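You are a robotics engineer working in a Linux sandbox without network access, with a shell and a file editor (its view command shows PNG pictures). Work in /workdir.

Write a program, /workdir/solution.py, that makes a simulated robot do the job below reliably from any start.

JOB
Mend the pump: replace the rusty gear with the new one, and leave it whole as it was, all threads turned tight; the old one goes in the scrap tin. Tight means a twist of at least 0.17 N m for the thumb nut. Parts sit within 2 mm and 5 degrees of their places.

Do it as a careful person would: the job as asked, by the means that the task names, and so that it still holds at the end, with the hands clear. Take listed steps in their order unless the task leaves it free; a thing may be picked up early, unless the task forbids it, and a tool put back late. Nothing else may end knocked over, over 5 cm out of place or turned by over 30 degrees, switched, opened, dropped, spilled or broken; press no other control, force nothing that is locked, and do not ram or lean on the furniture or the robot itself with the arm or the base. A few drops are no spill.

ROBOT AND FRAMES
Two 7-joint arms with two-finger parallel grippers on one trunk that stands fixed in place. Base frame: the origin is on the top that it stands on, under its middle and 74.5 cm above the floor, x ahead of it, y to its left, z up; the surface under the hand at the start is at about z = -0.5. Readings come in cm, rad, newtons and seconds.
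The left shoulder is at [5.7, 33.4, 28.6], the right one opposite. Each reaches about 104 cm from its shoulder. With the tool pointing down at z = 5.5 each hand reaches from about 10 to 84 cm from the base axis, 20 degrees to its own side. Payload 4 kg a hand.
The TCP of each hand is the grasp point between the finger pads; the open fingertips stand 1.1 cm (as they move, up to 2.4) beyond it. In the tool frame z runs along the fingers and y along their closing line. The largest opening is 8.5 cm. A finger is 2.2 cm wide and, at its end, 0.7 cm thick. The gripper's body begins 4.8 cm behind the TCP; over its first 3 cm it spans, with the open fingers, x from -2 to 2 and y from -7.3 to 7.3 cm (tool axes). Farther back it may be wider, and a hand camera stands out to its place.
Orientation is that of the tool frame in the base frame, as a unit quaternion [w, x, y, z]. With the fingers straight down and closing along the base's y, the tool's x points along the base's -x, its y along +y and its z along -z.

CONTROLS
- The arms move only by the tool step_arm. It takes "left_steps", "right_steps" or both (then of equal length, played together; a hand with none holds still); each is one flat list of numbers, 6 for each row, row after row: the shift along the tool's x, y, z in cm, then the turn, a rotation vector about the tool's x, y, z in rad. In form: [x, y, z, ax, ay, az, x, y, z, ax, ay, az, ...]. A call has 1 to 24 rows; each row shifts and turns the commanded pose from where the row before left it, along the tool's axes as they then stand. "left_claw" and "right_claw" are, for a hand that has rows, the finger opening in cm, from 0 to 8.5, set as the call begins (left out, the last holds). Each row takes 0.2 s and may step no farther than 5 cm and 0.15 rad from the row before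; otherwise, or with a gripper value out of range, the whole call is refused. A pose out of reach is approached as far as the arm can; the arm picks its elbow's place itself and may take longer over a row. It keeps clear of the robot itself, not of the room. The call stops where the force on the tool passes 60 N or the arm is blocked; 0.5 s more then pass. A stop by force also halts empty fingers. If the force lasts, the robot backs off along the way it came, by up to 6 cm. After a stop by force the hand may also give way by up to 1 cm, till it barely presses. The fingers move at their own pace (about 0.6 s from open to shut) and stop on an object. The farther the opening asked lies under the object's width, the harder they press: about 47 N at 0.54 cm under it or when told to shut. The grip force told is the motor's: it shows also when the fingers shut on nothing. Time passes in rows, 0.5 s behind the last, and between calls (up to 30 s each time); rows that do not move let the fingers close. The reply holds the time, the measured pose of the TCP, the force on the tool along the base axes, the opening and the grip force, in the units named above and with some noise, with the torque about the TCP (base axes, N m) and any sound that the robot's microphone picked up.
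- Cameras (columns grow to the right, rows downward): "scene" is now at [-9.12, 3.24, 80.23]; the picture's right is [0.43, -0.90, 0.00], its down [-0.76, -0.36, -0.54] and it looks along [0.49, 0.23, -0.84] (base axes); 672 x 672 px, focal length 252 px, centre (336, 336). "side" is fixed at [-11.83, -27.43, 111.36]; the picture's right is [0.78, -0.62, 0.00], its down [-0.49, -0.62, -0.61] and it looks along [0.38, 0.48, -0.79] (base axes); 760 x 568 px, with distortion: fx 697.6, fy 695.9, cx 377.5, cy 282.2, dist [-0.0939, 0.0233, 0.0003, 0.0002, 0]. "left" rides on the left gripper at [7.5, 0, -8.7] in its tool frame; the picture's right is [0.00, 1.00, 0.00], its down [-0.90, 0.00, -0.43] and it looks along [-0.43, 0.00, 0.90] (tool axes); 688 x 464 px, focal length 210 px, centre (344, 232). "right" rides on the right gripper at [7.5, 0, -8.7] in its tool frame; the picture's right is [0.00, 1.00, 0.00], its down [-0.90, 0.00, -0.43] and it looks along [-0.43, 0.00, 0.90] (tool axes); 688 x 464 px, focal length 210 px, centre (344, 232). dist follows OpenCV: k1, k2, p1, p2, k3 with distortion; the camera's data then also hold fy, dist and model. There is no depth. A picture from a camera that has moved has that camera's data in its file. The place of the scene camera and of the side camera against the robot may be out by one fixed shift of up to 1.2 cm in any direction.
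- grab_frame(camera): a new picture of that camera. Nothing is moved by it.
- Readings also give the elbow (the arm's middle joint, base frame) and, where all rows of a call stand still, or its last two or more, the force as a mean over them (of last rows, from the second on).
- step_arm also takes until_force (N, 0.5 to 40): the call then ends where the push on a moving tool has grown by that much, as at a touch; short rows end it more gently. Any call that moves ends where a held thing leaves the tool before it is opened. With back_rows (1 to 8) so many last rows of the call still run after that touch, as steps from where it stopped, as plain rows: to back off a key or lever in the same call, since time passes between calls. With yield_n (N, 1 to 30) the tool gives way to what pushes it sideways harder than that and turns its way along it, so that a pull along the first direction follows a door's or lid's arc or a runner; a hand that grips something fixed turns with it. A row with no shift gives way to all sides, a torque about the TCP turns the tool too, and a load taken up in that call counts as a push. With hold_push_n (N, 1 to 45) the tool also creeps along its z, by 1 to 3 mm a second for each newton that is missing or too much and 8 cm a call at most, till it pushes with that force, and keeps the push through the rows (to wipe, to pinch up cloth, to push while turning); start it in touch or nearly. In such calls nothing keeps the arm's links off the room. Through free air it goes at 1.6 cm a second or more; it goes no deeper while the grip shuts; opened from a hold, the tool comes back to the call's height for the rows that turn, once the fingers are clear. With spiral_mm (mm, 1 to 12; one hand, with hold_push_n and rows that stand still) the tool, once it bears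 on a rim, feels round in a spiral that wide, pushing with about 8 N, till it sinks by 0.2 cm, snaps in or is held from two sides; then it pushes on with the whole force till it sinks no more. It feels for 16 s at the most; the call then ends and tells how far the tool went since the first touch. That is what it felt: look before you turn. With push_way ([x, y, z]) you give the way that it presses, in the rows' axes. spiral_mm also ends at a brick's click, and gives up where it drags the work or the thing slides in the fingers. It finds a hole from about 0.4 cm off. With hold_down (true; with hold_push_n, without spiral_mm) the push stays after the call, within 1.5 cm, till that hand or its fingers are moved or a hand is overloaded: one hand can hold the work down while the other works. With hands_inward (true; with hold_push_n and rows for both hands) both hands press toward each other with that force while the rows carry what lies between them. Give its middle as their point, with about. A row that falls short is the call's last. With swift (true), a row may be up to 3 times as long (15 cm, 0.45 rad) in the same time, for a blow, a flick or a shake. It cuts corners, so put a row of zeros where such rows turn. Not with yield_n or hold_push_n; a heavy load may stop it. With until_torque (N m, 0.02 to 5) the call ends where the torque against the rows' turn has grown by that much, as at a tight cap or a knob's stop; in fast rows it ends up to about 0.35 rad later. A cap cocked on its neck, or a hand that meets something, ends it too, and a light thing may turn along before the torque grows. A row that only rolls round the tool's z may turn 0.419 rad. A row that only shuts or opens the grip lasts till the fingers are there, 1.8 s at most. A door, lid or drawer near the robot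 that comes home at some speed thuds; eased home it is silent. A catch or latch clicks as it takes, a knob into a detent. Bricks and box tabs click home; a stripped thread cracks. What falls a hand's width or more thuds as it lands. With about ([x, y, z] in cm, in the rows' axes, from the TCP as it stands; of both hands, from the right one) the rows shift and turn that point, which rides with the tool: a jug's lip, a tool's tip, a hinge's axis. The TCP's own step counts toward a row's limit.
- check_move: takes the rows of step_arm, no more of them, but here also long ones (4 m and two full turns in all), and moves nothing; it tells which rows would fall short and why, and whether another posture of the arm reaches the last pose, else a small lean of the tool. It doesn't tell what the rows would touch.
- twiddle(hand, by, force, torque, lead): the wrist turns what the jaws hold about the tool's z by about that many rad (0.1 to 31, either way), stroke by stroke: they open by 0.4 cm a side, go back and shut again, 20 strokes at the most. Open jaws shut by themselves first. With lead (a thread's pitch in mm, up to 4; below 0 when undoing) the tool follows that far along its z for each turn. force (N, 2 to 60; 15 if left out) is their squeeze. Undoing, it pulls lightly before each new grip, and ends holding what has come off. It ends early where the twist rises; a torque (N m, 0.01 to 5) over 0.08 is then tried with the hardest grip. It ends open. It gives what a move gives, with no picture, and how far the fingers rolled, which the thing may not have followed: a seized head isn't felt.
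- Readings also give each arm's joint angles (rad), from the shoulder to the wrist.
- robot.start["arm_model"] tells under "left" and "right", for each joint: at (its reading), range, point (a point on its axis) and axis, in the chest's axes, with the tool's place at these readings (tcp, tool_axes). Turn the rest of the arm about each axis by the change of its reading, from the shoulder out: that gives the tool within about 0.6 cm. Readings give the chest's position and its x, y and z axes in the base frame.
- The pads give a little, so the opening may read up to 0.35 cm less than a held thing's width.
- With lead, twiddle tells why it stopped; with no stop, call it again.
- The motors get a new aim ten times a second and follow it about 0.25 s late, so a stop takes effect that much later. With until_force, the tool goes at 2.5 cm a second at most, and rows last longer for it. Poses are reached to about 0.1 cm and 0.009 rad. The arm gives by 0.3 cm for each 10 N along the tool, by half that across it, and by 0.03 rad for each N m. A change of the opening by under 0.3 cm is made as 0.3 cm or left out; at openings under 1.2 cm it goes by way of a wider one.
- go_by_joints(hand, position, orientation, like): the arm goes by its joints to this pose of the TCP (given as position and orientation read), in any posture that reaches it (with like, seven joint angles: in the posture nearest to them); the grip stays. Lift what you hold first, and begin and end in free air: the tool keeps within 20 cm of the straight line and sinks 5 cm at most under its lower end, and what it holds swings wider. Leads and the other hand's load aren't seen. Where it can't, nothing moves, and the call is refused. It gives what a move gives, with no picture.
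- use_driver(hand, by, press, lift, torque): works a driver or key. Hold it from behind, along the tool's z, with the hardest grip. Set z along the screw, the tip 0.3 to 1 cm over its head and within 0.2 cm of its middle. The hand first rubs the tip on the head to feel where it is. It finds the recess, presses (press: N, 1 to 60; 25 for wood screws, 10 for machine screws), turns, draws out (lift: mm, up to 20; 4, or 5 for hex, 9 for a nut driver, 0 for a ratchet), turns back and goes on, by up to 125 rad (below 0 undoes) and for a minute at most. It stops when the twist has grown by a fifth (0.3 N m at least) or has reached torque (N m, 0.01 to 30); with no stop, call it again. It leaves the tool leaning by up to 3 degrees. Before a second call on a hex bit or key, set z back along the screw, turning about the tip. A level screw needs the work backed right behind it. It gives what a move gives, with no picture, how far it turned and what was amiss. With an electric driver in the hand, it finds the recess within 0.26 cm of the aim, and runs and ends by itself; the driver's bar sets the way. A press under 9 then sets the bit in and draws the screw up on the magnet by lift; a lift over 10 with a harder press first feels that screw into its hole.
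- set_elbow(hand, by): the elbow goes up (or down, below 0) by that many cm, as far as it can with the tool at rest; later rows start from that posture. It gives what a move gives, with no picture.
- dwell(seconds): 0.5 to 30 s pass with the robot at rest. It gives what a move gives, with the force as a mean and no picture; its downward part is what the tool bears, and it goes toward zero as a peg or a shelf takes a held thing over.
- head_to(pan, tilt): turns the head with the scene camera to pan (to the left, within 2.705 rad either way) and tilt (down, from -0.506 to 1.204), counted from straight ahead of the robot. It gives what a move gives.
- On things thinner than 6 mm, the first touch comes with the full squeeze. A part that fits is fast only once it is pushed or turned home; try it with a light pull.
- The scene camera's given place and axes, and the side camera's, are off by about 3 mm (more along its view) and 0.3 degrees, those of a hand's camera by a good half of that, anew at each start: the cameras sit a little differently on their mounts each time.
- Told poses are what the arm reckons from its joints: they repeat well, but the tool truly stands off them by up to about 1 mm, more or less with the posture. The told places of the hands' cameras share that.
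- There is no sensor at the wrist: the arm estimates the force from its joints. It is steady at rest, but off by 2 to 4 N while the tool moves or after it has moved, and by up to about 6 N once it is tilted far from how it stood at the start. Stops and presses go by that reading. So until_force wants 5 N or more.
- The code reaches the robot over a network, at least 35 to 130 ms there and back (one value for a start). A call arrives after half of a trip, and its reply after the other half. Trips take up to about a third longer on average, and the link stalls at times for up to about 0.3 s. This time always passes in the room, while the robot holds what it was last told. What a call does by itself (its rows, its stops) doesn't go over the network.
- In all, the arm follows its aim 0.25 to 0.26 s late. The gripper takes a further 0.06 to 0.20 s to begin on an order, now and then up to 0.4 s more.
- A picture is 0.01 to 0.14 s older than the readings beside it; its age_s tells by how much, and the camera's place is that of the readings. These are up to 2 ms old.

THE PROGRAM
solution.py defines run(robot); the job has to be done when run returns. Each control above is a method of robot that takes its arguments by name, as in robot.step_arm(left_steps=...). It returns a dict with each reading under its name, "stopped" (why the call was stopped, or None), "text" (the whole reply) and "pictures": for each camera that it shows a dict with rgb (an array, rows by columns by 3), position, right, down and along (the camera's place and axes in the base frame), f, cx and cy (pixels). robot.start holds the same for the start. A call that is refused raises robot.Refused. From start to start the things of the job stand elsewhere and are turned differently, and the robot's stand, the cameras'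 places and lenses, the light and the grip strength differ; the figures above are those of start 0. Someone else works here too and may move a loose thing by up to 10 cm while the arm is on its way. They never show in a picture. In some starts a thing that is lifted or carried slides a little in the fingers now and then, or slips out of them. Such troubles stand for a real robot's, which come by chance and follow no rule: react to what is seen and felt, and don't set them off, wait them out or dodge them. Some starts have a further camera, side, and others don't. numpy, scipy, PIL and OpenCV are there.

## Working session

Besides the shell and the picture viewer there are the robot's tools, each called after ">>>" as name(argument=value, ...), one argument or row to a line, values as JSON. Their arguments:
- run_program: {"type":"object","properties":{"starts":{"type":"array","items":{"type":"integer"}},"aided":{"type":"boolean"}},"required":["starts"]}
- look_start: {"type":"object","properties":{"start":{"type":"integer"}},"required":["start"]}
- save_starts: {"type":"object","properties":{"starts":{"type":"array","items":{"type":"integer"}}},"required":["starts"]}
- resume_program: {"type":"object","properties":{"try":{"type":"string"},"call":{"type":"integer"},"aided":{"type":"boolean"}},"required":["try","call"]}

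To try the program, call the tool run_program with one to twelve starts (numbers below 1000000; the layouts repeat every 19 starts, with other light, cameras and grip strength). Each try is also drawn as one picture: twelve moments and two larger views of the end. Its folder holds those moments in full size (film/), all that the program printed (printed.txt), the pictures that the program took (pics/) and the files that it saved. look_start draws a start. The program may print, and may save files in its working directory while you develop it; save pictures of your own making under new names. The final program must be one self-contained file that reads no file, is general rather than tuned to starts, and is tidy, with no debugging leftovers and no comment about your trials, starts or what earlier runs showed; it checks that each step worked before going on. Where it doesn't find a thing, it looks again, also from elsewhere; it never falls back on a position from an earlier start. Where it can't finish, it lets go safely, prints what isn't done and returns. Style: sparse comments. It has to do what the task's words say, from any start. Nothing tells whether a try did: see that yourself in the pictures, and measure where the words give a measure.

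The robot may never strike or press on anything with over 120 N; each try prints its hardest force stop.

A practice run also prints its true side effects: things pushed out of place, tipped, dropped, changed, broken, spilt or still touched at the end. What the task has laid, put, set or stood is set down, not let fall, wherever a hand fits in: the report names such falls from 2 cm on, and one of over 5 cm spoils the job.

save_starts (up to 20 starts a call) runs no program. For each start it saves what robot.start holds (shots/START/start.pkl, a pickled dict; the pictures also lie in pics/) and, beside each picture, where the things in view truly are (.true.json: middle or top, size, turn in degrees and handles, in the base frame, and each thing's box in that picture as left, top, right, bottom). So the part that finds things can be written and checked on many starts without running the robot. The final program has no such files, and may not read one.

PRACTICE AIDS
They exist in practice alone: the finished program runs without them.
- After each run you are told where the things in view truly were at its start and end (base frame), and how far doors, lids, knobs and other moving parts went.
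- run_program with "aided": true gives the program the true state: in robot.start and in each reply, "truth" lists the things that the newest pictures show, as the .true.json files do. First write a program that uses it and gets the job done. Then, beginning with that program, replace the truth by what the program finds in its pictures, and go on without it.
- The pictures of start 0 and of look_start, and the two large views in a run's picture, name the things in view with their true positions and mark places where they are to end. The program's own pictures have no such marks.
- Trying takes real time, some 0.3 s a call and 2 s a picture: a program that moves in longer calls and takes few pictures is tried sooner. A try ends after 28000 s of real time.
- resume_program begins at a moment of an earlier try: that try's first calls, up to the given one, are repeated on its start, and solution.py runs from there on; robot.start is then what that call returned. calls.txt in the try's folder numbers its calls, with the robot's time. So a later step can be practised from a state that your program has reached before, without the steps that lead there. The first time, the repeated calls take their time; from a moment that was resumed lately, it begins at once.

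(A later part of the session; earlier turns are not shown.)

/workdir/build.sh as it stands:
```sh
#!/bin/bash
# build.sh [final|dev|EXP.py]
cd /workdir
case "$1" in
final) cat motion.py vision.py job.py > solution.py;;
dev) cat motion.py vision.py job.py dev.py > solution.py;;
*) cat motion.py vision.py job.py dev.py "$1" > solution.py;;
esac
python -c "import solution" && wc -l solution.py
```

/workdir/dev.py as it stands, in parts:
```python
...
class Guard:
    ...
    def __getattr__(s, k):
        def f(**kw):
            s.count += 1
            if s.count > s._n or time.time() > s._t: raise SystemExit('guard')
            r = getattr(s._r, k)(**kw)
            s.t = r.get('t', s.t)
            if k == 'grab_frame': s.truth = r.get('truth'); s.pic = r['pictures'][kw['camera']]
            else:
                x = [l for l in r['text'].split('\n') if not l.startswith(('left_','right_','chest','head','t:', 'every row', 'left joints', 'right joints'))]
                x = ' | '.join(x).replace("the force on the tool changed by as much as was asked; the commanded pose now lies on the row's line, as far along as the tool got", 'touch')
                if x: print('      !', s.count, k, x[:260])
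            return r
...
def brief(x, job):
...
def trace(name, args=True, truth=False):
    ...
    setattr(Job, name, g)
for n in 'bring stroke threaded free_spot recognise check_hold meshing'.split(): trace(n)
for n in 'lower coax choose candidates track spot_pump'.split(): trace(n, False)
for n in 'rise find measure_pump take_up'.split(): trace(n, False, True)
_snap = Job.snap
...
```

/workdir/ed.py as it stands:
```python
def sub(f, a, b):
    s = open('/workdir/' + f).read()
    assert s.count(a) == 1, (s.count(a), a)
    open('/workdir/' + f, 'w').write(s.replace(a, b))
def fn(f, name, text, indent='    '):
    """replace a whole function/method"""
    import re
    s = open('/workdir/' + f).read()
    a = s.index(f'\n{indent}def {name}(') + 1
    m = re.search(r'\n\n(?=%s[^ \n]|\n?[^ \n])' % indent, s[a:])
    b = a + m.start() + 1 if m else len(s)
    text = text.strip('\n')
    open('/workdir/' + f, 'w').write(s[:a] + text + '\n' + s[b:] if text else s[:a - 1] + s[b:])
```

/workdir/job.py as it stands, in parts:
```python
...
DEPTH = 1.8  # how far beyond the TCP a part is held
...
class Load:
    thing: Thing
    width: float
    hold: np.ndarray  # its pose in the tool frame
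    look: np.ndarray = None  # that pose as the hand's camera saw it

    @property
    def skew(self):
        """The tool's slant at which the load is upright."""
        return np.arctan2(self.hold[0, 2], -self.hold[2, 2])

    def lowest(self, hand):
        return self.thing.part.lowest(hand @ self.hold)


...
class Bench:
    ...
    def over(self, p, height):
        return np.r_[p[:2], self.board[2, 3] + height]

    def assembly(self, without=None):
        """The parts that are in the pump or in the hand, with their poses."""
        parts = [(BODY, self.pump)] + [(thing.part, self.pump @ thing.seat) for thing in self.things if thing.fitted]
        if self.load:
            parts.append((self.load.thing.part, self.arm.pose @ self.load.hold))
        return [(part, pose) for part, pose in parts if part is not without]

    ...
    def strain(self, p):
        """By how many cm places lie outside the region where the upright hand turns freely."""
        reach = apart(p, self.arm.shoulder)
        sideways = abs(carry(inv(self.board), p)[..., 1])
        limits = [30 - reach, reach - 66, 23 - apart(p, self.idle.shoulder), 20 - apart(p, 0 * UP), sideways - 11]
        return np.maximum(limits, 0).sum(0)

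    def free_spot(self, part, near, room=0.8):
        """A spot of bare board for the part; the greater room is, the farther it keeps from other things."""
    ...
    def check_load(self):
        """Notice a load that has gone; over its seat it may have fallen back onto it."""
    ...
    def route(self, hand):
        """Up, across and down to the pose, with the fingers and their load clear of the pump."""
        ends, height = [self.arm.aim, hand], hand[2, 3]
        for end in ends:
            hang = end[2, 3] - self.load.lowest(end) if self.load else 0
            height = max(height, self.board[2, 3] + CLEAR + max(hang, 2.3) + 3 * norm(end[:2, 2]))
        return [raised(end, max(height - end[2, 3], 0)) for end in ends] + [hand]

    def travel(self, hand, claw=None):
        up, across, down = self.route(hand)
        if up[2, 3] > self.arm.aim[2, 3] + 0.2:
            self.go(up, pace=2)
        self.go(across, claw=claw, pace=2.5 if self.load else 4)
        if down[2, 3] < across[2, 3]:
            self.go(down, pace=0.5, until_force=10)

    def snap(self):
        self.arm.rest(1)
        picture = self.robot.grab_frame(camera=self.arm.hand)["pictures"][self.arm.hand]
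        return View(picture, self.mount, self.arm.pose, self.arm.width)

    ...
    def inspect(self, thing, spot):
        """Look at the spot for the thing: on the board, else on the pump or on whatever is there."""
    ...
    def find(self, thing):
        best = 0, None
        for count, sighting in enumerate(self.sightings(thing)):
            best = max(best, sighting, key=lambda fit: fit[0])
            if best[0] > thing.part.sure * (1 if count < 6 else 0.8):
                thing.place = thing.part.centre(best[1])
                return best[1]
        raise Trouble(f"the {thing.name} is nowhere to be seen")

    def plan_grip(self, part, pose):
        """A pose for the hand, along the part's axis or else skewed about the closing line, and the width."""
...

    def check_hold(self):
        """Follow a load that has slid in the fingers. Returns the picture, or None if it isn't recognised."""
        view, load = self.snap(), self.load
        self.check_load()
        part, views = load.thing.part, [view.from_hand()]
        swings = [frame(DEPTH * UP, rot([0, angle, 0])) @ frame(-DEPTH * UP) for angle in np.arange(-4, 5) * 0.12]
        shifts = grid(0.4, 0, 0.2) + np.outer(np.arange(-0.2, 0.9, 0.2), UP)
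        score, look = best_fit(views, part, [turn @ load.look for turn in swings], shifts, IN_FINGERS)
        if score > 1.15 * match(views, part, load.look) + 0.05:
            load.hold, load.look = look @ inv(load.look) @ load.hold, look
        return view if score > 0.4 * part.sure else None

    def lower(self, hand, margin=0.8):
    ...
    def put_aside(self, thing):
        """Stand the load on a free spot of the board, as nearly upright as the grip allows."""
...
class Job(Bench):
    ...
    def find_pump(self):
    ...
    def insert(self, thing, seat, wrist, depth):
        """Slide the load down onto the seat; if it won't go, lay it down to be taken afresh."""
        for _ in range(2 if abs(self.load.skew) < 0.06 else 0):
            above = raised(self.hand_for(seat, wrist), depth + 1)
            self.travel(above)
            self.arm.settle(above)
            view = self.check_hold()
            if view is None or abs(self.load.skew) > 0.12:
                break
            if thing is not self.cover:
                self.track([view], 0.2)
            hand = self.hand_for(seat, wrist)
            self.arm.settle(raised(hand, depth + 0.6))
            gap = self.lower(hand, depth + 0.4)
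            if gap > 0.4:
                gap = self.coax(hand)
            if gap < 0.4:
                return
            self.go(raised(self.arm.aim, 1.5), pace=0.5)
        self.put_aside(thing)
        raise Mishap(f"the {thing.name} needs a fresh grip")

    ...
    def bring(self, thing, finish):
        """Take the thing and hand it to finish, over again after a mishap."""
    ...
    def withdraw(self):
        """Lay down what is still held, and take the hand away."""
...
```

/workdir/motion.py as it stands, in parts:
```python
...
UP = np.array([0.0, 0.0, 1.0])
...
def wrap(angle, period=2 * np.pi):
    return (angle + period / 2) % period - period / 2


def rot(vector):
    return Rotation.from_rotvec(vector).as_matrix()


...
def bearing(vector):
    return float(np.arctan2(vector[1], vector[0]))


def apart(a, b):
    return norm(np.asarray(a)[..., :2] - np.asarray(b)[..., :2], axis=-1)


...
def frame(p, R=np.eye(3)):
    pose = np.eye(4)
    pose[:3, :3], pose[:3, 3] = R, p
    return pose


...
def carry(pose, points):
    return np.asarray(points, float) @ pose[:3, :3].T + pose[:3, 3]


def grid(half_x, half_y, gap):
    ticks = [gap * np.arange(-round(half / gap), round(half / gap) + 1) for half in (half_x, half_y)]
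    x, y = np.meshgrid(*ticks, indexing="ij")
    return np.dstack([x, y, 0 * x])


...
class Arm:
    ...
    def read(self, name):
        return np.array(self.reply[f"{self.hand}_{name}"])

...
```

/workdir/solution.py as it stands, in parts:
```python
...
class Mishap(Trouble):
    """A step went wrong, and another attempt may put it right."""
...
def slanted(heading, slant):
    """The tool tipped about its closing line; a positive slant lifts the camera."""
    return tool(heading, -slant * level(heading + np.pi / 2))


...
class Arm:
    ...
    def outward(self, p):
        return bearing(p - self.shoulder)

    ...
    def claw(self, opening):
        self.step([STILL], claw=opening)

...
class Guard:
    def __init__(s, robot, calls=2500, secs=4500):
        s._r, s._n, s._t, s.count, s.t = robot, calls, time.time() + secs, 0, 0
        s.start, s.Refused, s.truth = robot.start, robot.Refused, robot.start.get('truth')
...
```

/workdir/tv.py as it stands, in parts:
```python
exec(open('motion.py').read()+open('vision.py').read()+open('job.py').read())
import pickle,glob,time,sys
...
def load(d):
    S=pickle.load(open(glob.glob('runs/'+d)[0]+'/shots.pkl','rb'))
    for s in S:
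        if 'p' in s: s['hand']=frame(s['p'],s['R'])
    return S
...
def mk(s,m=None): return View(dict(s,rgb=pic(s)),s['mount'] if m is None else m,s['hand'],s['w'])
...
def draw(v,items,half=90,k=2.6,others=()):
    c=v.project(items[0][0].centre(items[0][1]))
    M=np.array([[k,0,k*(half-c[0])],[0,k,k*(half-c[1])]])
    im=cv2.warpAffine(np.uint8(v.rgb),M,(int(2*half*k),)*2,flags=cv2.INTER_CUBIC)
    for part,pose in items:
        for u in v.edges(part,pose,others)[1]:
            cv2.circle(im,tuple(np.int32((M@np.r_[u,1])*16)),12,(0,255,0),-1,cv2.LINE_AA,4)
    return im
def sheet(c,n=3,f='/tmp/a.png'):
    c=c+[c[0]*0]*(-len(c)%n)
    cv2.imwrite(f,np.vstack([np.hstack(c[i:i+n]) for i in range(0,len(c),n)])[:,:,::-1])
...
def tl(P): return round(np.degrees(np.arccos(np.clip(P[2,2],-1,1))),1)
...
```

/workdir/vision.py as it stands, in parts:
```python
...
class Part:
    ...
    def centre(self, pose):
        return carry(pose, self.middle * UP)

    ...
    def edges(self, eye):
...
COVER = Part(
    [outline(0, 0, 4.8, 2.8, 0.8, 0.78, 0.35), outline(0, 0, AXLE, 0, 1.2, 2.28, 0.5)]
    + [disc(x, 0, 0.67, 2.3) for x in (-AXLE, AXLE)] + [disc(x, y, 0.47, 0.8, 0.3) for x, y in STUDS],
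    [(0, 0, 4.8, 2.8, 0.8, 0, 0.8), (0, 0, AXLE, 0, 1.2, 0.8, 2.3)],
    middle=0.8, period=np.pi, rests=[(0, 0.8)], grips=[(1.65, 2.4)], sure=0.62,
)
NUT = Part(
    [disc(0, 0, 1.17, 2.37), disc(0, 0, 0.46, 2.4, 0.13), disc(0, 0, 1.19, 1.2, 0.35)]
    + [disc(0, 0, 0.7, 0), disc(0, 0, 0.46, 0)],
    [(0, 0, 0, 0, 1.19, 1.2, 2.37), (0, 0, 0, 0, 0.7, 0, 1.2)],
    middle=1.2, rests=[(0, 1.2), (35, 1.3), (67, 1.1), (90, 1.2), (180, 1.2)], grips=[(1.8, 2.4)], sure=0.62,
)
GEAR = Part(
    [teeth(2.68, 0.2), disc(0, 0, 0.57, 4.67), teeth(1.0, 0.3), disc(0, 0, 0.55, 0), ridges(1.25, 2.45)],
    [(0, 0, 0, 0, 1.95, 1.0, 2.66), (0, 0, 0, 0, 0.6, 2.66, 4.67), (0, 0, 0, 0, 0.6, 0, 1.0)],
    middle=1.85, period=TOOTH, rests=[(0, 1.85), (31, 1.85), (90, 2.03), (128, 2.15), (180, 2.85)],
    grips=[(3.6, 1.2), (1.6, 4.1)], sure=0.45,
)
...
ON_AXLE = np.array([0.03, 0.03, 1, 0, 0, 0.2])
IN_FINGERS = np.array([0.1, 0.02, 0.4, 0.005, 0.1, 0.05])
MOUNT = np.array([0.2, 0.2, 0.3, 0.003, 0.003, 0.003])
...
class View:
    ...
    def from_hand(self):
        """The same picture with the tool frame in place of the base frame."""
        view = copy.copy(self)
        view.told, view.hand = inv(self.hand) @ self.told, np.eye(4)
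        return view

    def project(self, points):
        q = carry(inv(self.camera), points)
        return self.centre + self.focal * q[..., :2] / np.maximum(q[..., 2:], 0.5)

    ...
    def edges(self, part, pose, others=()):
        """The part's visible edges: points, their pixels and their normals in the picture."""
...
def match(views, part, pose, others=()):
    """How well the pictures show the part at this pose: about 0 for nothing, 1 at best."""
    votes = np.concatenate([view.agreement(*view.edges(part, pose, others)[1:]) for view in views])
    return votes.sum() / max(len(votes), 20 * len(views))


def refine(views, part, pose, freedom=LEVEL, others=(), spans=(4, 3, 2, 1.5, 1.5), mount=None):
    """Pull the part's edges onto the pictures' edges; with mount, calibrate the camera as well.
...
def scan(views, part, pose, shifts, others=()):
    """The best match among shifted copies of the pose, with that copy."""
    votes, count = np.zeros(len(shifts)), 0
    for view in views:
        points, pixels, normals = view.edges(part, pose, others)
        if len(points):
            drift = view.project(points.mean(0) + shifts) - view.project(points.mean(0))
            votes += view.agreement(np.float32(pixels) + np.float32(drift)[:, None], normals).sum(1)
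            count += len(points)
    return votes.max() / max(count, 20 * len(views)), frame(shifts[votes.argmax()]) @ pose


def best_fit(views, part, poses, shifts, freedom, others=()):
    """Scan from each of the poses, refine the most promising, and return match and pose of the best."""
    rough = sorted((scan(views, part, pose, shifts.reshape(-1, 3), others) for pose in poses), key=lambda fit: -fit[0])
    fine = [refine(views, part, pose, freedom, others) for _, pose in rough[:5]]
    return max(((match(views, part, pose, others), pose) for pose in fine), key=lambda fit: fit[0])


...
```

```bash
cd /workdir && cat > ch.py <<'E'
exec(open('tv.py').read())
P={'thumb nut':(NUT,'thumb nut',1.2),'cover':(COVER,'pump cover',1.15),'new gear':(GEAR,'new gear',2.35),'rusty gear':(GEAR,'rusty gear',2.35)}
for run in sys.argv[1:]:
  for s in load(run):
    if s['by'][-1]=='check_hold' and s['by'][-2]=='insert' and s['load']:
        name,hold,look=s['load']; part,tn,mid=P[name]
        views=[mk(s).from_hand()]
        swings = [frame(DEPTH * UP, rot([0, angle, 0])) @ frame(-DEPTH * UP) for angle in np.arange(-4, 5) * 0.12]
        shifts = grid(0.4, 0, 0.2) + np.outer(np.arange(-0.2, 0.9, 0.2), UP)
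        score, l2 = best_fit(views, part, [turn @ look for turn in swings], shifts, IN_FINGERS)
        h2=l2@inv(look)@hold
        T=[t for t in s['truth'] if t['name']==tn]
        t=min(T,key=lambda t:norm(np.array(t['centre'])-s['hand'][:3,3])) if T else None
        print(run[4:],s['call'],name[:5],f'm {match(views,part,look):.2f}->{score:.2f} old',carry(hold,mid*UP),'new',carry(h2,mid*UP),round(180-tl(h2),1),'true',t and (carry(inv(s['hand']),t['centre']),t['tilt']))
E
python ch.py 015_start25 015_start26 015_start22 015_start13; for s in 25 26 22; do grep -E ' (lower|coax) ' runs/015_start$s/log.txt | awk '$1>540{printf "%s %s %s; ", $1,$3,$5}'; echo; done
```

```text
start25 613 new g m 0.48->0.51 old [0.   0.   3.05] new [-0.35  0.01  3.5 ] 0.6 true (array([-0.08,  0.  ,  3.07]), 0)
start25 628 new g m 0.34->0.46 old [0.   0.   3.05] new [-0.33  0.    3.45] 6.3 true (array([-0.21,  0.01,  3.01]), 9)
start25 680 cover m 0.81->0.82 old [-0.  -0.   2.3] new [-0.01  0.    2.33] 0.4 true (array([-0.05,  0.01,  2.29]), 0)
start25 727 thumb m 0.66->0.67 old [0.  0.  2.4] new [-0.21  0.    2.69] 0.2 true (array([-0.02,  0.04,  2.51]), 1)
start25 874 thumb m 0.58->0.59 old [-0.  -0.   2.4] new [-0.03 -0.    2.45] 0.3 true (array([-0.07,  0.01,  2.47]), 0)
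start25 1031 thumb m 0.61->0.62 old [-0.   0.   2.4] new [-0.12 -0.    2.57] 0.0 true (array([-0.17,  0.02,  2.49]), 1)
start25 1167 thumb m 0.59->0.59 old [ 0.  -0.   2.4] new [-0.13 -0.    2.61] 0.0 true (array([ 0.06, -0.04,  2.51]), 0)
start26 651 new g m 0.27->0.36 old [-0.   -0.    3.05] new [-0.16  0.    3.4 ] 2.1 true (array([0.05, 0.02, 3.03]), 1)
start26 700 cover m 0.80->0.80 old [-0.   0.   2.3] new [-0.02  0.01  2.31] 0.0 true (array([ 0.01, -0.04,  2.27]), 0)
start26 748 thumb m 0.83->0.85 old [-0.   0.   2.4] new [-0.08  0.02  2.44] 2.0 true (array([-0.02, -0.07,  2.45]), 0)
start26 897 thumb m 0.78->0.80 old [-0.   0.   2.4] new [-0.21 -0.01  2.68] 0.5 true (array([0.09, 0.01, 2.54]), 1)
start26 1040 thumb m 0.78->0.81 old [0.  0.  2.4] new [-0.21  0.    2.69] 0.4 true (array([0.01, 0.03, 2.5 ]), 0)
start26 1199 thumb m 0.82->0.83 old [-0.   0.   2.4] new [-0.07 -0.01  2.51] 0.4 true (array([0.04, 0.  , 2.31]), 0)
start22 678 new g m 0.43->0.38 old [-0.    0.    3.05] new [0.16 0.01 3.18] 5.8 true (array([-0.01,  0.06,  3.  ]), 0)
start22 724 cover m 0.78->0.78 old [-0.   0.   2.3] new [-0.05  0.    2.36] 0.3 true (array([0.  , 0.02, 2.32]), 0)
start22 734 cover m 0.78->0.78 old [-0.   0.   2.3] new [-0.01 -0.01  2.3 ] 0.1 true (array([0.07, 0.05, 2.31]), 0)
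start22 781 thumb m 0.50->0.54 old [ 0.  -0.   2.4] new [-0.09 -0.    2.57] 0.7 true (array([-0.01, -0.03,  2.39]), 0)
start22 930 thumb m 0.59->0.58 old [0.  0.  2.4] new [-0.02 -0.01  2.41] 0.6 true (array([ 0.02, -0.06,  2.42]), 1)
start22 1088 thumb m 0.53->0.57 old [-0.  -0.   2.4] new [-0.22  0.    2.8 ] 1.0 true (array([-0.05,  0.04,  2.32]), 1)
start22 1236 thumb m 0.54->0.57 old [-0.  -0.   2.4] new [-0.06 -0.01  2.55] 0.7 true (array([ 0.03, -0.03,  2.35]), 1)
start13 536 new g m 0.32->0.47 old [-0.   -0.    3.05] new [-0.21 -0.    3.48] 6.5 true (array([-0.07,  0.01,  2.95]), 0)
start13 582 cover m 0.79->0.79 old [-0.   0.   2.3] new [ 0.01 -0.01  2.29] 0.1 true (array([0.03, 0.04, 2.16]), 0)
561 lower 0.41; 616 lower 1.74; 618 coax 0.79; 631 lower 0.19; 684 lower 3.55; 685 coax -0.02; 731 lower 0.84; 732 coax 0.09; 878 lower 0.08; 1034 lower 0.08; 1170 lower 0.08; 
567 lower -0.07; 621 lower -0.02; 656 lower 1.43; 658 coax -0.46; 704 lower 0.01; 752 lower 0.04; 902 lower 0.05; 1044 lower 0.61; 1045 coax -0.06; 1202 lower -0.08; 
542 lower 1.77; 559 lower 1.87; 576 lower 0.76; 625 lower 0.37; 683 lower 0.03; 727 lower 3.52; 728 coax 2.32; 738 lower 0.01; 786 lower 0.64; 787 coax -0.13; 934 lower 0.07; 1091 lower -0.08; 1239 lower -0.08; 
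```

```bash
cd /workdir && cat > ch.py <<'E'
exec(open('tv.py').read())
P={'thumb nut':(NUT,'thumb nut',1.2),'cover':(COVER,'pump cover',1.15),'new gear':(GEAR,'new gear',2.35),'rusty gear':(GEAR,'rusty gear',2.35)}
F0=np.array([0.1,0.03,0.02,0,0.005,0.05]); F1=np.array([0.1,0.02,0.02,0,0.05,0.05])
for run in sys.argv[1:]:
  S=load(run); o=[]
  for i,s in enumerate(S):
    if s['by'][-1]=='take_up' and i+1<len(S) and S[i+1]['load']:
        name,hold,_=S[i+1]['load']; part,tn,mid=P[name]
        look=refine([mk(s).from_hand()],part,hold,F0)
        tr=lambda s: carry(inv(s['hand']),min([t for t in s['truth'] if t['name']==tn],key=lambda t:norm(np.array(t['centre'])-s['hand'][:3,3]))['centre'])-carry(hold,mid*UP)
        o.append(f"\n{run[9:]} {s['call']} {name[:5]} {look[:2,3]} {np.degrees(wrap(bearing(look[:3,0])-bearing(hold[:3,0]))):.1f} T{tr(s)}"); n=0
    if s['by'][-1]=='check_hold' and s['load'] and n<2:
        n+=1
        views=[mk(s).from_hand()]
        swings = [frame(DEPTH * UP, rot([0, angle, 0])) @ frame(-DEPTH * UP) for angle in np.arange(-3, 4) * 0.12]
        score, l2 = best_fit(views, part, [turn @ look for turn in swings], grid(0.8,0,0.1), F1)
        pts,px,_=views[0].edges(part,look)
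        d=np.median(views[0].project(carry(l2@inv(look),pts))-px,0)
        o.append(f" | {match(views,part,look):.2f}>{score:.2f} {d[1]:.1f}px T{tr(s)}")
  print(''.join(o).replace('  ',' '))
E
python ch.py 015_start25 015_start26 015_start22
```

```text
25 124 thumb [0. 0.] 0.0 T[ 0.04 -0.02 0. ] | 0.64>0.68 -0.3px T[-0.04 -0.01 0.03]
25 215 thumb [-0.04 -0. ] 0.0 T[ 0.  -0.05 -0.02] | 0.69>0.71 -0.5px T[-0.01 -0.04 -0.03]
25 321 thumb [-0.01 -0. ] 0.0 T[-0.11 -0.04 -0.03] | 0.61>0.68 0.9px T[-0.03 -0.  0.02]
25 434 thumb [0.11 0. ] 0.1 T[ 0.03 -0.02 0. ] | 0.62>0.64 0.8px T[-0.  -0.03 0.06]
25 466 cover [-0.04 -0. ] 0.1 T[-0.06 0.05 -0. ] | 0.85>0.85 -0.3px T[-0.01 -0.  0.02] | 0.85>0.85 0.2px T[-0.01 0.05 -0.01]
25 534 rusty [ 0.01 -0. ] 0.1 T[-0.07 0.01 -0.04]
25 603 new g [0.01 0. ] 0.0 T[-0.02 -0.01 0. ] | 0.36>0.46 -0.3px T[-0.08 0.  0.02] | 0.34>0.45 0.8px T[-0.21 0.01 -0.04]
25 673 cover [-0.02 0.01] 0.0 T[-0.05 0.05 0.02] | 0.80>0.81 -0.1px T[-0.05 0.01 -0.01]
25 718 thumb [0.09 0. ] -0.0 T[-0.  0.01 0.09] | 0.62>0.64 0.9px T[-0.02 0.04 0.11]
25 867 thumb [ 0.05 -0. ] 0.0 T[-0.05 -0.01 0.05] | 0.55>0.57 0.4px T[-0.07 0.01 0.07]
25 1023 thumb [-0.  0.01] 0.0 T[-0.16 -0.01 0.06] | 0.58>0.59 0.4px T[-0.17 0.02 0.09]
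25 1159 thumb [ 0.07 -0.01] 0.0 T[-0.02 0.06 0.04] | 0.57>0.58 -0.4px T[ 0.06 -0.04 0.11]

26 131 thumb [ 0.01 -0.01] 0.0 T[ 0.03 -0.  0.03] | 0.79>0.80 -0.9px T[0.02 0.06 0.02]
26 247 thumb [-0.07 -0. ] 0.1 T[ 0.03 -0.03 0.11] | 0.71>0.79 -0.9px T[-0.  0.  0.04]
26 381 thumb [-0.04 -0.01] 0.0 T[ 0.03 -0.02 -0.03] | 0.81>0.80 -0.0px T[-0.01 -0.03 0.01]
26 476 thumb [-0.07 0.01] 0.0 T[ 0.01 0.07 -0.02] | 0.77>0.82 -0.9px T[ 0.04 -0.06 0.04]
26 509 cover [-0.03 0. ] 0.2 T[-0.02 -0.03 -0.03] | 0.84>0.85 -0.0px T[-0.01 0.05 0.01]
26 541 rusty [0.06 0. ] 1.4 T[ 0.01 -0.01 -0.08]
26 612 new g [-0.54 0.01] 1.2 T[-0.  0.06 -0.03] | 0.43>0.50 -0.0px T[ 0.  0.01 -0.06]
26 644 new g [-0.04 0. ] 0.1 T[-0.06 -0.01 -0.08] | 0.21>0.26 -2.0px T[ 0.05 0.02 -0.02]
26 693 cover [-0.02 -0.02] -0.3 T[-0.03 -0.05 -0.02] | 0.79>0.80 -0.2px T[ 0.01 -0.04 -0.03]
26 737 thumb [0.05 0. ] 0.0 T[-0.04 -0.02 0.11] | 0.83>0.84 0.4px T[-0.02 -0.07 0.05]
26 889 thumb [ 0.08 -0. ] -0.0 T[ 0.03 -0.03 0.13] | 0.76>0.76 -0.0px T[0.09 0.01 0.14]
26 1033 thumb [-0.  0.01] 0.0 T[-0.08 0.  0.12] | 0.76>0.76 -0.3px T[0.01 0.03 0.1 ]
26 1189 thumb [-0.05 0.03] -0.0 T[ 0.04 0.04 -0.01] | 0.82>0.82 -0.2px T[ 0.04 0.  -0.09]

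22 126 thumb [-0.01 -0. ] -0.0 T[ 0.03 -0.06 -0.07] | 0.59>0.61 1.1px T[ 0.04 -0.03 -0.09]
22 235 thumb [-0.03 -0. ] -0.0 T[-0.04 -0.  -0.04] | 0.59>0.60 1.0px T[-0.1 -0.02 -0.01]
22 339 thumb [-0.04 -0. ] -0.0 T[-0.08 -0.  -0.09] | 0.49>0.54 1.7px T[-0.04 0.02 -0.09]
22 432 thumb [0.05 0.01] -0.0 T[-0.05 0.  0.07] | 0.55>0.63 1.7px T[-0.1  0.  0.02]
22 466 cover [-0.08 0.02] 0.1 T[-0.11 0.05 -0.06] | 0.86>0.86 0.4px T[-0.13 -0.04 -0.03] | 0.85>0.86 -0.3px T[-0.06 0.  -0.06]
22 599 rusty [-0. -0.] 0.6 T[-0.09 0.06 -0.08]
22 668 new g [-0.02 0. ] 0.4 T[ 0.04 -0.02 -0.02] | 0.39>0.38 -2.0px T[-0.01 0.06 -0.05]
22 718 cover [0.06 0.03] 0.4 T[ 0.07 0.01 -0.02] | 0.78>0.77 0.4px T[0.  0.02 0.02] | 0.78>0.78 0.2px T[0.07 0.05 0.01]
22 773 thumb [0.01 0.01] -0.0 T[0.01 0.02 0.08] | 0.44>0.51 -1.3px T[-0.01 -0.03 -0.01]
22 922 thumb [0.1 0.01] 0.0 T[-0.02 -0.  0.11] | 0.53>0.55 -0.0px T[ 0.02 -0.06 0.02]
22 1081 thumb [-0.02 -0.01] -0.0 T[0.03 0.04 0.01] | 0.49>0.51 0.1px T[-0.05 0.04 -0.08]
22 1226 thumb [-0.02 0.01] 0.1 T[ 0.04 0.03 -0.02] | 0.52>0.54 -0.5px T[ 0.03 -0.03 -0.05]
```

```bash
cd /workdir && python - <<'E'
from ed import *
sub('vision.py','IN_FINGERS = np.array([0.1, 0.02, 0.4, 0.005, 0.1, 0.05])','IN_FINGERS = np.array([0.1, 0.02, 0.02, 0, 0.05, 0.05])')
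sub('job.py','''    look: np.ndarray = None  # that pose as the hand's camera saw it
''','''    look: np.ndarray  # that pose as the hand's camera saw it
    slid: bool = False
''')
fn('job.py','check_hold','''
    def check_hold(self):
        """Follow a load that has slid in the fingers; returns the picture."""
        view, load = self.snap(), self.load
        self.check_load()
        part, views = load.thing.part, [view.from_hand()]
        swings = [frame(DEPTH * UP, rot([0, angle, 0])) @ frame(-DEPTH * UP) for angle in np.arange(-3, 4) * 0.12]
        score, look = best_fit(views, part, [turn @ load.look for turn in swings], grid(0.8, 0, 0.1), IN_FINGERS)
        if score > match(views, part, load.look) + 0.13:
            load.hold, load.look, load.slid = look @ inv(load.look) @ load.hold, look, True
        return view
''')
sub('job.py','if view is None or abs(self.load.skew) > 0.12:','if self.load.slid:')
sub('dev.py','''        if name in ('check_hold', 'take_up') and self.load: x = f'hold {brief(self.load.hold, self)} look {brief(self.load.look, self)}\'''','''        if name in ('lower', 'coax'): x = f"d {(A.p-a[0][:3,3])[:2]} " + x
        if name in ('check_hold', 'take_up') and self.load: x = f'hold {brief(self.load.hold, self)} slid {self.load.slid}\'''')
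sub('dev.py',"'left joints', 'right joints'","'left joints', 'right joints', 'stops so far'")
sub('dev.py',"trace(n)\n","trace(n)\nfor n in ('pick',): trace(n)\n") if 0 else None
E
cat > off.py <<'E'
exec(open('tv.py').read())
class R0:
    start=pickle.load(open('shots/0/start.pkl','rb'))
def mkjob(s):
    j=Job(R0); j.pump,j.board,j.wood,j.mount=s['pump'],s['board'],s['wood'],s['mount']
    for t in j.things: t.fitted=False
    j.drive.fitted=True
    return j
def show(fit,part): return f'{fit[0]:.2f} {part.centre(fit[1])} tilt {tl(fit[1])}'
E
python - <<'E'
exec(open('/workdir/off.py').read())
c=[]
for run,a,b in (('015_start0',342,350),('015_start29',534,543),('015_start29',562,570)):
    S=[s for s in load(run) if a<=s['call']<=b]; j=mkjob(S[0]); V=[mk(s) for s in S]
    j.circle=lambda spot: V
    if run[-1]=='0': j.cover.fitted=True; j.nuts[3].fitted=True; th=j.nuts[2]; spot=np.array([26.64,25.21,0])
    else: th=j.old; spot=np.array([43.34,13.35,0])
    t=time.time(); fit=j.inspect(th,spot); print(show(fit,th.part),round(time.time()-t),[(t['centre'],t['tilt']) for t in S[0]['truth'] if t['name']==th.name][:1])
    c+=[draw(v,[(th.part,fit[1])],50,3,j.assembly()) for v in V]
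sheet(c[:6],6)
E
```

```text
0.82 [26.73 25.16  6.92] tilt 0.0 7 [([26.7, 25.2, 7.0], 0)]
0.39 [42.81 13.34  2.18] tilt 0.0 31 [([43.2, 13.4, 4.8], 24)]
0.39 [42.82 13.32  2.14] tilt 0.0 31 [([43.2, 13.4, 4.8], 24)]
```

View /tmp/a.png

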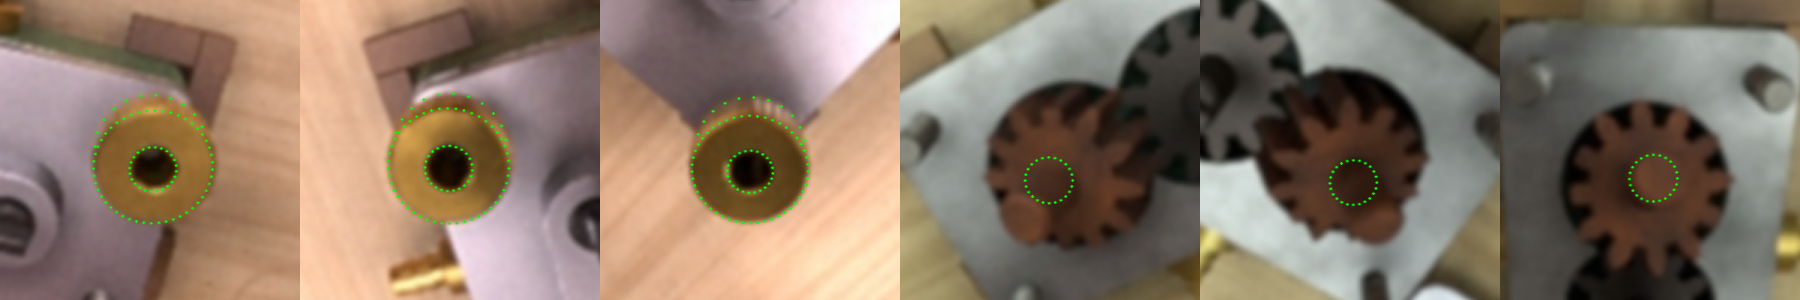

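```bash
cd /workdir && python - <<'E'
from ed import *
sub('vision.py','max(len(votes), 20 * len(views))','max(len(votes), len(part.rims) * len(views) / 4)')
sub('vision.py','max(count, 20 * len(views))','max(count, len(part.rims) * len(views) / 4)')
E
python - <<'E'
exec(open('/workdir/off.py').read())
for run,a,b in (('015_start29',534,543),):
    S=[s for s in load(run) if a<=s['call']<=b]; j=mkjob(S[0]); V=[mk(s) for s in S]
    j.circle=lambda spot: V
    th=j.old; spot=np.array([43.34,13.35,0])
    t=time.time(); fit=j.inspect(th,spot); print(show(fit,th.part),round(time.time()-t))
# free spots and lying nut plan
for run in ('015_start17','015_start21','015_start5','015_start13','015_start26','015_start9'):
    S=load(run); s=[s for s in S if s['wood'] is not None][0]; j=mkjob(s)
    for t in j.nuts+[j.cover]: t.fitted=True
    j.arm,j.idle=sorted((j.arm,j.idle),key=lambda arm: abs(apart(arm.shoulder,j.pump[:3,3])-47))
    j.views=[mk(x,s['mount']) for x in S if x['by'][1]=='measure_pump']
    j.kept_free=j.free_spot(COVER,j.pump[:3,3]); o=[carry(inv(j.board),j.kept_free)[:2]]
    for n in j.nuts:
        n.place=j.free_spot(NUT,(j.pump@n.seat)[:3,3]); o.append(carry(inv(j.board),n.place)[:2])
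    print(run,*o,[round(float(j.strain(p)),1) for p in [j.kept_free]+[n.place for n in j.nuts]])
S=[s for s in load('015_start13') if 631<=s['call']<=639]; j=mkjob(S[0]); j.cover.fitted=True; V=j.views=[mk(s) for s in S]; j.circle=lambda spot: V
j.arm,j.idle=j.idle,j.arm; j.arm.reaches=lambda p: True
fit=j.inspect(j.nuts[0],np.array([31.7,16.2,0])); print(show(fit,NUT),fit[1][:3,2])
h,w=j.plan_grip(NUT,fit[1]); print(h[:3,3],h[:3,2],np.degrees(Load(None,0,inv(h)@fit[1],None).skew))
E
```

```text
0.36 [43.36 13.39  4.35] tilt 22.5 31
015_start17 [15.5 -8.5] [  4.5 -10.5] [-4.5 10.5] [ -4.5 -10.5] [ 4.5 10.5] [5.0, 0.0, 0.0, 0.0, 0.0]
015_start21 [24.25 -1.  ] [  6.25 -10.5 ] [ 2. 11.] [12.   -4.25] [ 7.25 11.  ] [0.0, 0.0, 0.0, 0.0, 0.0]
015_start5 [7.   9.75] [-4.25 10.75] [-12.  -1.] [-9.25 11.  ] [16.25 11.  ] [0.0, 0.0, 0.0, 0.0, 0.3]
015_start13 [21.5  9.5] [11.75 -4.  ] [ 5.25 10.75] [ 10.75 -10.25] [11.  9.] [0.0, 0.0, 0.0, 0.0, 0.0]
015_start26 [15.5  -5.75] [  4.5 -10.5] [-4.5 10.5] [ -4.5 -10.5] [ 3.5 10.5] [0.0, 0.0, 0.0, 0.0, 0.0]
015_start9 [17. -7.] [  4.5 -10.5] [-4.5 10.5] [ -4.5 -10.5] [ 4.5 10.5] [0.0, 0.0, 0.0, 0.0, 0.0]
0.64 [31.4  16.08  2.09] tilt 90.6 [ 0.79  0.61 -0.01]
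[33.25 16.97  4.11] [-0.49 -0.08 -0.87] 65.0
```

```bash
cd /workdir && python - <<'E'
from ed import *
sub('job.py','(1 if count < 6 else 0.8)','(1 - 0.03 * count)')
E
cat > exp_drop.py <<'E'
def experiment(robot):
    job = Job(robot); job.find_pump(); job.find(job.tin)
    rng = np.random.default_rng(int(abs(job.pump[0, 3]) * 10))
    def upright(thing):
        if abs(job.load.skew) > 0.06:
            job.put_aside(thing); raise Mishap('regrip')
        job.snap()
        t = min([t for t in robot.truth if thing.name in t['name']], key=lambda t: norm(t['centre'] - job.arm.p))
        print('RESULT held', carry(inv(job.arm.pose), t['centre']), t['tilt'])
    def drop(thing, k):
        p = job.over(carry(job.board, [rng.uniform(-8, 14), rng.uniform(-7, 7), 0]), 5)
        slant = [0, 0.6, 0, 0.9][k % 4] * (thing is not job.cover)
        job.travel(job.route(frame(p, slanted(job.arm.outward(p) + rng.uniform(-1, 1), slant)))[1])
        job.arm.claw(6); job.arm.claw(0); job.snap()
        print('RESULT dropped', thing.name, 'at', carry(inv(job.board), job.arm.p), [(carry(inv(job.board), t['centre']).round(1), t['tilt']) for t in robot.truth if thing.name in t['name'] and min(norm(carry(job.pump @ n.seat, 1.3 * UP) - t['centre']) for n in job.nuts) > .4])
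        try: job.check_load()
        except Mishap: pass
    for thing in (job.new, job.nuts[0]):
        try:
            for k in range(5):
                job.bring(thing, upright)
                if k < 4:
                    try: drop(thing, k)
                    except Mishap as e: print('drop', e)
            job.bring(thing, job.put_aside)
        except Trouble as e: print('RESULT FAIL', e); job.withdraw()
    print('done')
E
./build.sh exp_drop.py; sed -i 's/calls=2500, secs=4500/calls=1500, secs=3300/' solution.py
```

```text
1339 solution.py
```

>>> run_program(
  starts=[1,2,4,7,8,15],
  aided=true,
)

```text
start 1: the program ran to its end; ended at 1785 s after 641 calls; force stops 0; side effects: none; picture: runs/016_start1/film.png
truly, at the start (base frame, cm): drive gear middle [33.0, 17.8, 4.8], turned -90.0 degrees; new gear middle [43.4, 2.3, 3.6], turned -55.0 degrees; pump cover middle [33.0, 16.0, 5.6], turned -90.0 degrees; thumb nut middle [30.4, 20.6, 6.4], turned -90.0 degrees; thumb nut middle [35.6, 20.5, 6.4], turned -90.0 degrees; thumb nut middle [30.4, 11.6, 6.4], turned 5.0 degrees; thumb nut middle [35.6, 11.5, 6.4], turned -90.0 degrees; rusty gear middle [33.0, 14.2, 4.1], turned -75.0 degrees; pump scrap top [34.6, 39.5, 1.6], turned -90.0 degrees; pump body middle [33.0, 16.0, 4.0], turned -90.0 degrees; scrap tin middle [34.6, 39.5, 2.7], turned -90.0 degrees; leaflet middle [59.3, 15.4, 13.0], turned -90.0 degrees; pump board middle [33.5, 16.0, 1.1], turned -90.0 degrees
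truly, at the end (base frame, cm): drive gear middle [33.0, 17.8, 4.8], turned -91.0 degrees; new gear middle [24.4, 19.5, 3.0], turned -74.0 degrees; pump cover middle [33.0, 16.0, 5.6], turned -91.0 degrees; thumb nut middle [30.4, 20.6, 6.4], turned -91.0 degrees; thumb nut middle [35.6, 20.5, 6.4], turned -91.0 degrees; thumb nut middle [30.3, 11.6, 6.4], turned 4.0 degrees; thumb nut middle [35.5, 11.5, 6.4], turned -91.0 degrees; rusty gear middle [33.0, 14.2, 4.1], turned -76.0 degrees; pump scrap top [34.6, 39.5, 1.6], turned -90.0 degrees; pump body middle [33.0, 16.0, 4.0], turned -91.0 degrees; pump board middle [33.5, 16.0, 1.1], turned -90.0 degrees; scrap tin middle [34.6, 39.5, 2.7], turned -90.0 degrees; leaflet middle [59.3, 15.4, 13.0], turned -90.0 degrees
642 calls 1784.7 s 3312 real; 5 mishaps; SystemExit: guard

start 2: the program ran to its end; ended at 1991 s after 906 calls; force stops 0; side effects: pump nut on the floor; picture: runs/016_start2/film.png
truly, at the start (base frame, cm): drive gear middle [28.1, 25.0, 4.8], turned -78.0 degrees; new gear middle [35.3, 14.5, 3.5], turned -41.0 degrees; pump cover middle [28.4, 23.2, 5.5], turned -78.0 degrees; thumb nut middle [24.9, 27.1, 6.4], turned -78.0 degrees; thumb nut middle [30.0, 28.2, 6.4], turned -78.0 degrees; thumb nut middle [26.8, 18.3, 6.5], turned -16.0 degrees; thumb nut middle [31.9, 19.4, 6.5], turned -93.0 degrees; rusty gear middle [28.8, 21.4, 4.0], turned -63.0 degrees; pump scrap top [25.0, 46.5, 1.6], turned -78.0 degrees; leaflet middle [54.0, 28.2, 13.0], turned -78.0 degrees; scrap tin middle [25.0, 46.5, 2.7], turned -78.0 degrees; pump body middle [28.4, 23.2, 3.9], turned -78.0 degrees; pump board middle [28.9, 23.3, 1.0], turned -78.0 degrees
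truly, at the end (base frame, cm): drive gear middle [28.1, 24.9, 4.8], turned -78.0 degrees; new gear middle [35.8, -21.4, 1.5], turned -6.0 degrees; pump cover middle [28.5, 23.2, 5.5], turned -78.0 degrees; thumb nut middle [25.0, 27.0, 6.4], turned -77.0 degrees; thumb nut middle [30.0, 28.1, 6.4], turned -78.0 degrees; thumb nut middle [64.7, -6.5, -73.2], turned -126.0 degrees; thumb nut middle [31.9, 19.4, 6.5], turned -93.0 degrees; rusty gear middle [28.8, 21.4, 4.0], turned -63.0 degrees; pump scrap top [25.0, 46.5, 1.6], turned -78.0 degrees; pump body middle [28.5, 23.2, 3.9], turned -78.0 degrees; pump board middle [28.9, 23.3, 1.0], turned -78.0 degrees; leaflet middle [54.0, 28.2, 13.0], turned -78.0 degrees; scrap tin middle [25.0, 46.5, 2.7], turned -78.0 degrees
907 calls 1990.6 s 3300 real; 12 mishaps; SystemExit: guard

start 4: the program ran to its end; ended at 1870 s after 751 calls; force stops 0; side effects: none; picture: runs/016_start4/film.png
truly, at the start (base frame, cm): drive gear middle [39.2, -14.5, 4.8], turned -36.0 degrees; new gear middle [55.6, -30.1, 3.5], turned -88.0 degrees; pump cover middle [40.6, -15.6, 5.5], turned -36.0 degrees; thumb nut middle [35.5, -15.0, 6.6], turned -48.0 degrees; thumb nut middle [38.5, -10.8, 6.5], turned -11.0 degrees; thumb nut middle [42.7, -20.3, 6.4], turned -36.0 degrees; thumb nut middle [45.8, -16.1, 6.4], turned 155.0 degrees; rusty gear middle [42.1, -16.6, 4.0], turned -21.0 degrees; pump scrap top [22.5, -0.5, 1.6], turned -36.0 degrees; leaflet middle [56.0, 5.4, 12.9], turned -36.0 degrees; pump body middle [40.6, -15.6, 3.9], turned -36.0 degrees; pump board middle [40.9, -15.2, 1.0], turned -36.0 degrees; scrap tin middle [22.5, -0.5, 2.7], turned -36.0 degrees
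truly, at the end (base frame, cm): drive gear middle [39.2, -14.5, 4.8], turned -36.0 degrees; new gear middle [73.3, -42.5, 1.5], turned 49.0 degrees; pump cover middle [40.6, -15.6, 5.5], turned -36.0 degrees; thumb nut middle [35.5, -15.0, 6.6], turned -48.0 degrees; thumb nut middle [38.5, -10.8, 6.5], turned -11.0 degrees; thumb nut middle [42.7, -20.3, 6.4], turned -36.0 degrees; thumb nut middle [45.8, -16.1, 6.4], turned 155.0 degrees; rusty gear middle [42.1, -16.6, 4.0], turned -21.0 degrees; pump scrap top [22.5, -0.5, 1.6], turned -36.0 degrees; leaflet middle [57.0, 6.9, 12.9], turned -33.0 degrees; pump body middle [40.6, -15.6, 3.9], turned -36.0 degrees; pump board middle [40.9, -15.2, 1.0], turned -36.0 degrees; scrap tin middle [22.5, -0.5, 2.7], turned -36.0 degrees
752 calls 1869.7 s 3307 real; 10 mishaps; SystemExit: guard

start 7: the program ran to its end; ended at 2378 s after 1318 calls; force stops 0; side effects: none; picture: runs/016_start7/film.png
truly, at the start (base frame, cm): drive gear middle [48.2, -4.5, 4.1], turned -13.0 degrees; new gear middle [66.5, 2.8, 2.9], turned 89.0 degrees; pump cover middle [50.0, -4.9, 4.9], turned -13.0 degrees; thumb nut middle [45.0, -6.4, 5.7], turned -13.0 degrees; thumb nut middle [46.2, -1.3, 5.7], turned -13.0 degrees; thumb nut middle [53.8, -8.4, 5.7], turned -13.0 degrees; thumb nut middle [54.9, -3.3, 5.9], turned 167.0 degrees; rusty gear middle [51.7, -5.3, 3.4], turned 2.0 degrees; pump scrap top [27.4, 1.9, 0.9], turned -13.0 degrees; leaflet middle [55.8, 20.4, 12.3], turned -13.0 degrees; pump body middle [50.0, -4.9, 3.3], turned -13.0 degrees; pump board middle [50.1, -4.4, 0.4], turned -13.0 degrees; scrap tin middle [27.4, 1.9, 2.0], turned -13.0 degrees
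truly, at the end (base frame, cm): drive gear middle [48.2, -4.5, 4.1], turned -13.0 degrees; new gear middle [60.3, -13.9, 2.3], turned 24.0 degrees; pump cover middle [49.9, -4.9, 4.9], turned -13.0 degrees; thumb nut middle [45.0, -6.4, 5.7], turned -13.0 degrees; thumb nut middle [46.1, -1.3, 5.7], turned -13.0 degrees; thumb nut middle [57.3, -14.5, 1.7], turned -29.0 degrees; thumb nut middle [54.9, -3.3, 5.9], turned 167.0 degrees; rusty gear middle [51.7, -5.3, 3.4], turned 2.0 degrees; pump scrap top [27.4, 1.9, 0.9], turned -13.0 degrees; pump body middle [49.9, -4.9, 3.3], turned -13.0 degrees; pump board middle [50.1, -4.4, 0.4], turned -13.0 degrees; leaflet middle [56.0, 21.0, 12.3], turned -12.0 degrees; scrap tin middle [27.4, 1.9, 2.0], turned -13.0 degrees
1319 calls 2378.4 s 3301 real; 20 mishaps; SystemExit: guard

start 8: the program ran to its end; ended at 1476 s after 644 calls; force stops 0; side effects: none; picture: runs/016_start8/film.png
truly, at the start (base frame, cm): drive gear middle [34.1, 8.8, 4.6], turned -125.0 degrees; new gear middle [24.0, -13.6, 3.3], turned -69.0 degrees; pump cover middle [33.1, 7.3, 5.3], turned -125.0 degrees; thumb nut middle [33.6, 12.5, 6.3], turned 149.0 degrees; thumb nut middle [37.8, 9.5, 6.3], turned -170.0 degrees; thumb nut middle [28.4, 5.1, 6.2], turned -125.0 degrees; thumb nut middle [32.6, 2.1, 6.3], turned -26.0 degrees; rusty gear middle [32.0, 5.8, 3.8], turned -110.0 degrees; pump scrap top [47.9, 25.6, 1.4], turned -125.0 degrees; leaflet middle [54.3, -7.7, 12.7], turned -125.0 degrees; pump body middle [33.1, 7.3, 3.7], turned -125.0 degrees; scrap tin middle [47.9, 25.6, 2.5], turned -125.0 degrees; pump board middle [33.5, 7.0, 0.8], turned -125.0 degrees
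truly, at the end (base frame, cm): drive gear middle [34.1, 8.8, 4.6], turned -125.0 degrees; new gear middle [38.5, -12.8, 1.5], turned 51.0 degrees; pump cover middle [33.1, 7.4, 5.3], turned -125.0 degrees; thumb nut middle [33.6, 12.5, 6.3], turned 149.0 degrees; thumb nut middle [37.8, 9.5, 6.3], turned -172.0 degrees; thumb nut middle [38.3, 6.0, 2.2], turned -34.0 degrees; thumb nut middle [32.6, 2.1, 6.3], turned -26.0 degrees; rusty gear middle [32.0, 5.8, 3.8], turned -110.0 degrees; pump scrap top [47.9, 25.6, 1.4], turned -125.0 degrees; pump body middle [33.1, 7.3, 3.7], turned -125.0 degrees; pump board middle [33.5, 7.0, 0.8], turned -125.0 degrees; leaflet middle [55.4, -8.3, 12.7], turned -124.0 degrees; scrap tin middle [47.9, 25.6, 2.5], turned -125.0 degrees
644 calls 1476.2 s 2498 real; 16 mishaps; done

start 15: the program ran to its end; ended at 1678 s after 517 calls; force stops 0; side effects: none; picture: runs/016_start15/film.png
truly, at the start (base frame, cm): drive gear middle [23.6, -9.0, 4.7], turned -84.0 degrees; new gear middle [33.6, -12.6, 3.4], turned 11.0 degrees; pump cover middle [23.8, -10.8, 5.4], turned -84.0 degrees; thumb nut middle [20.8, -6.6, 6.3], turned -84.0 degrees; thumb nut middle [25.9, -6.0, 6.5], turned -136.0 degrees; thumb nut middle [21.7, -15.5, 6.5], turned 114.0 degrees; thumb nut middle [26.9, -15.0, 6.3], turned -84.0 degrees; rusty gear middle [24.0, -12.6, 3.9], turned -69.0 degrees; pump scrap top [22.8, 12.8, 1.5], turned -84.0 degrees; leaflet middle [49.9, -8.0, 12.9], turned -83.0 degrees; scrap tin middle [22.8, 12.8, 2.6], turned -84.0 degrees; pump body middle [23.8, -10.8, 3.8], turned -84.0 degrees; pump board middle [24.3, -10.7, 0.9], turned -84.0 degrees
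truly, at the end (base frame, cm): drive gear middle [23.6, -9.0, 4.7], turned -84.0 degrees; new gear middle [39.2, -12.5, 1.7], turned 8.0 degrees; pump cover middle [23.8, -10.8, 5.4], turned -84.0 degrees; thumb nut middle [20.7, -6.6, 6.3], turned -84.0 degrees; thumb nut middle [25.9, -6.0, 6.5], turned -136.0 degrees; thumb nut middle [21.6, -15.5, 6.5], turned 114.0 degrees; thumb nut middle [26.8, -15.0, 6.3], turned -84.0 degrees; rusty gear middle [24.0, -12.6, 3.9], turned -69.0 degrees; pump scrap top [22.8, 12.8, 1.5], turned -84.0 degrees; pump body middle [23.8, -10.8, 3.8], turned -84.0 degrees; pump board middle [24.3, -10.7, 0.9], turned -84.0 degrees; scrap tin middle [22.8, 12.8, 2.6], turned -84.0 degrees; leaflet middle [51.4, -7.9, 12.9], turned -81.0 degrees
518 calls 1677.5 s 3344 real; 5 mishaps; SystemExit: guard
```

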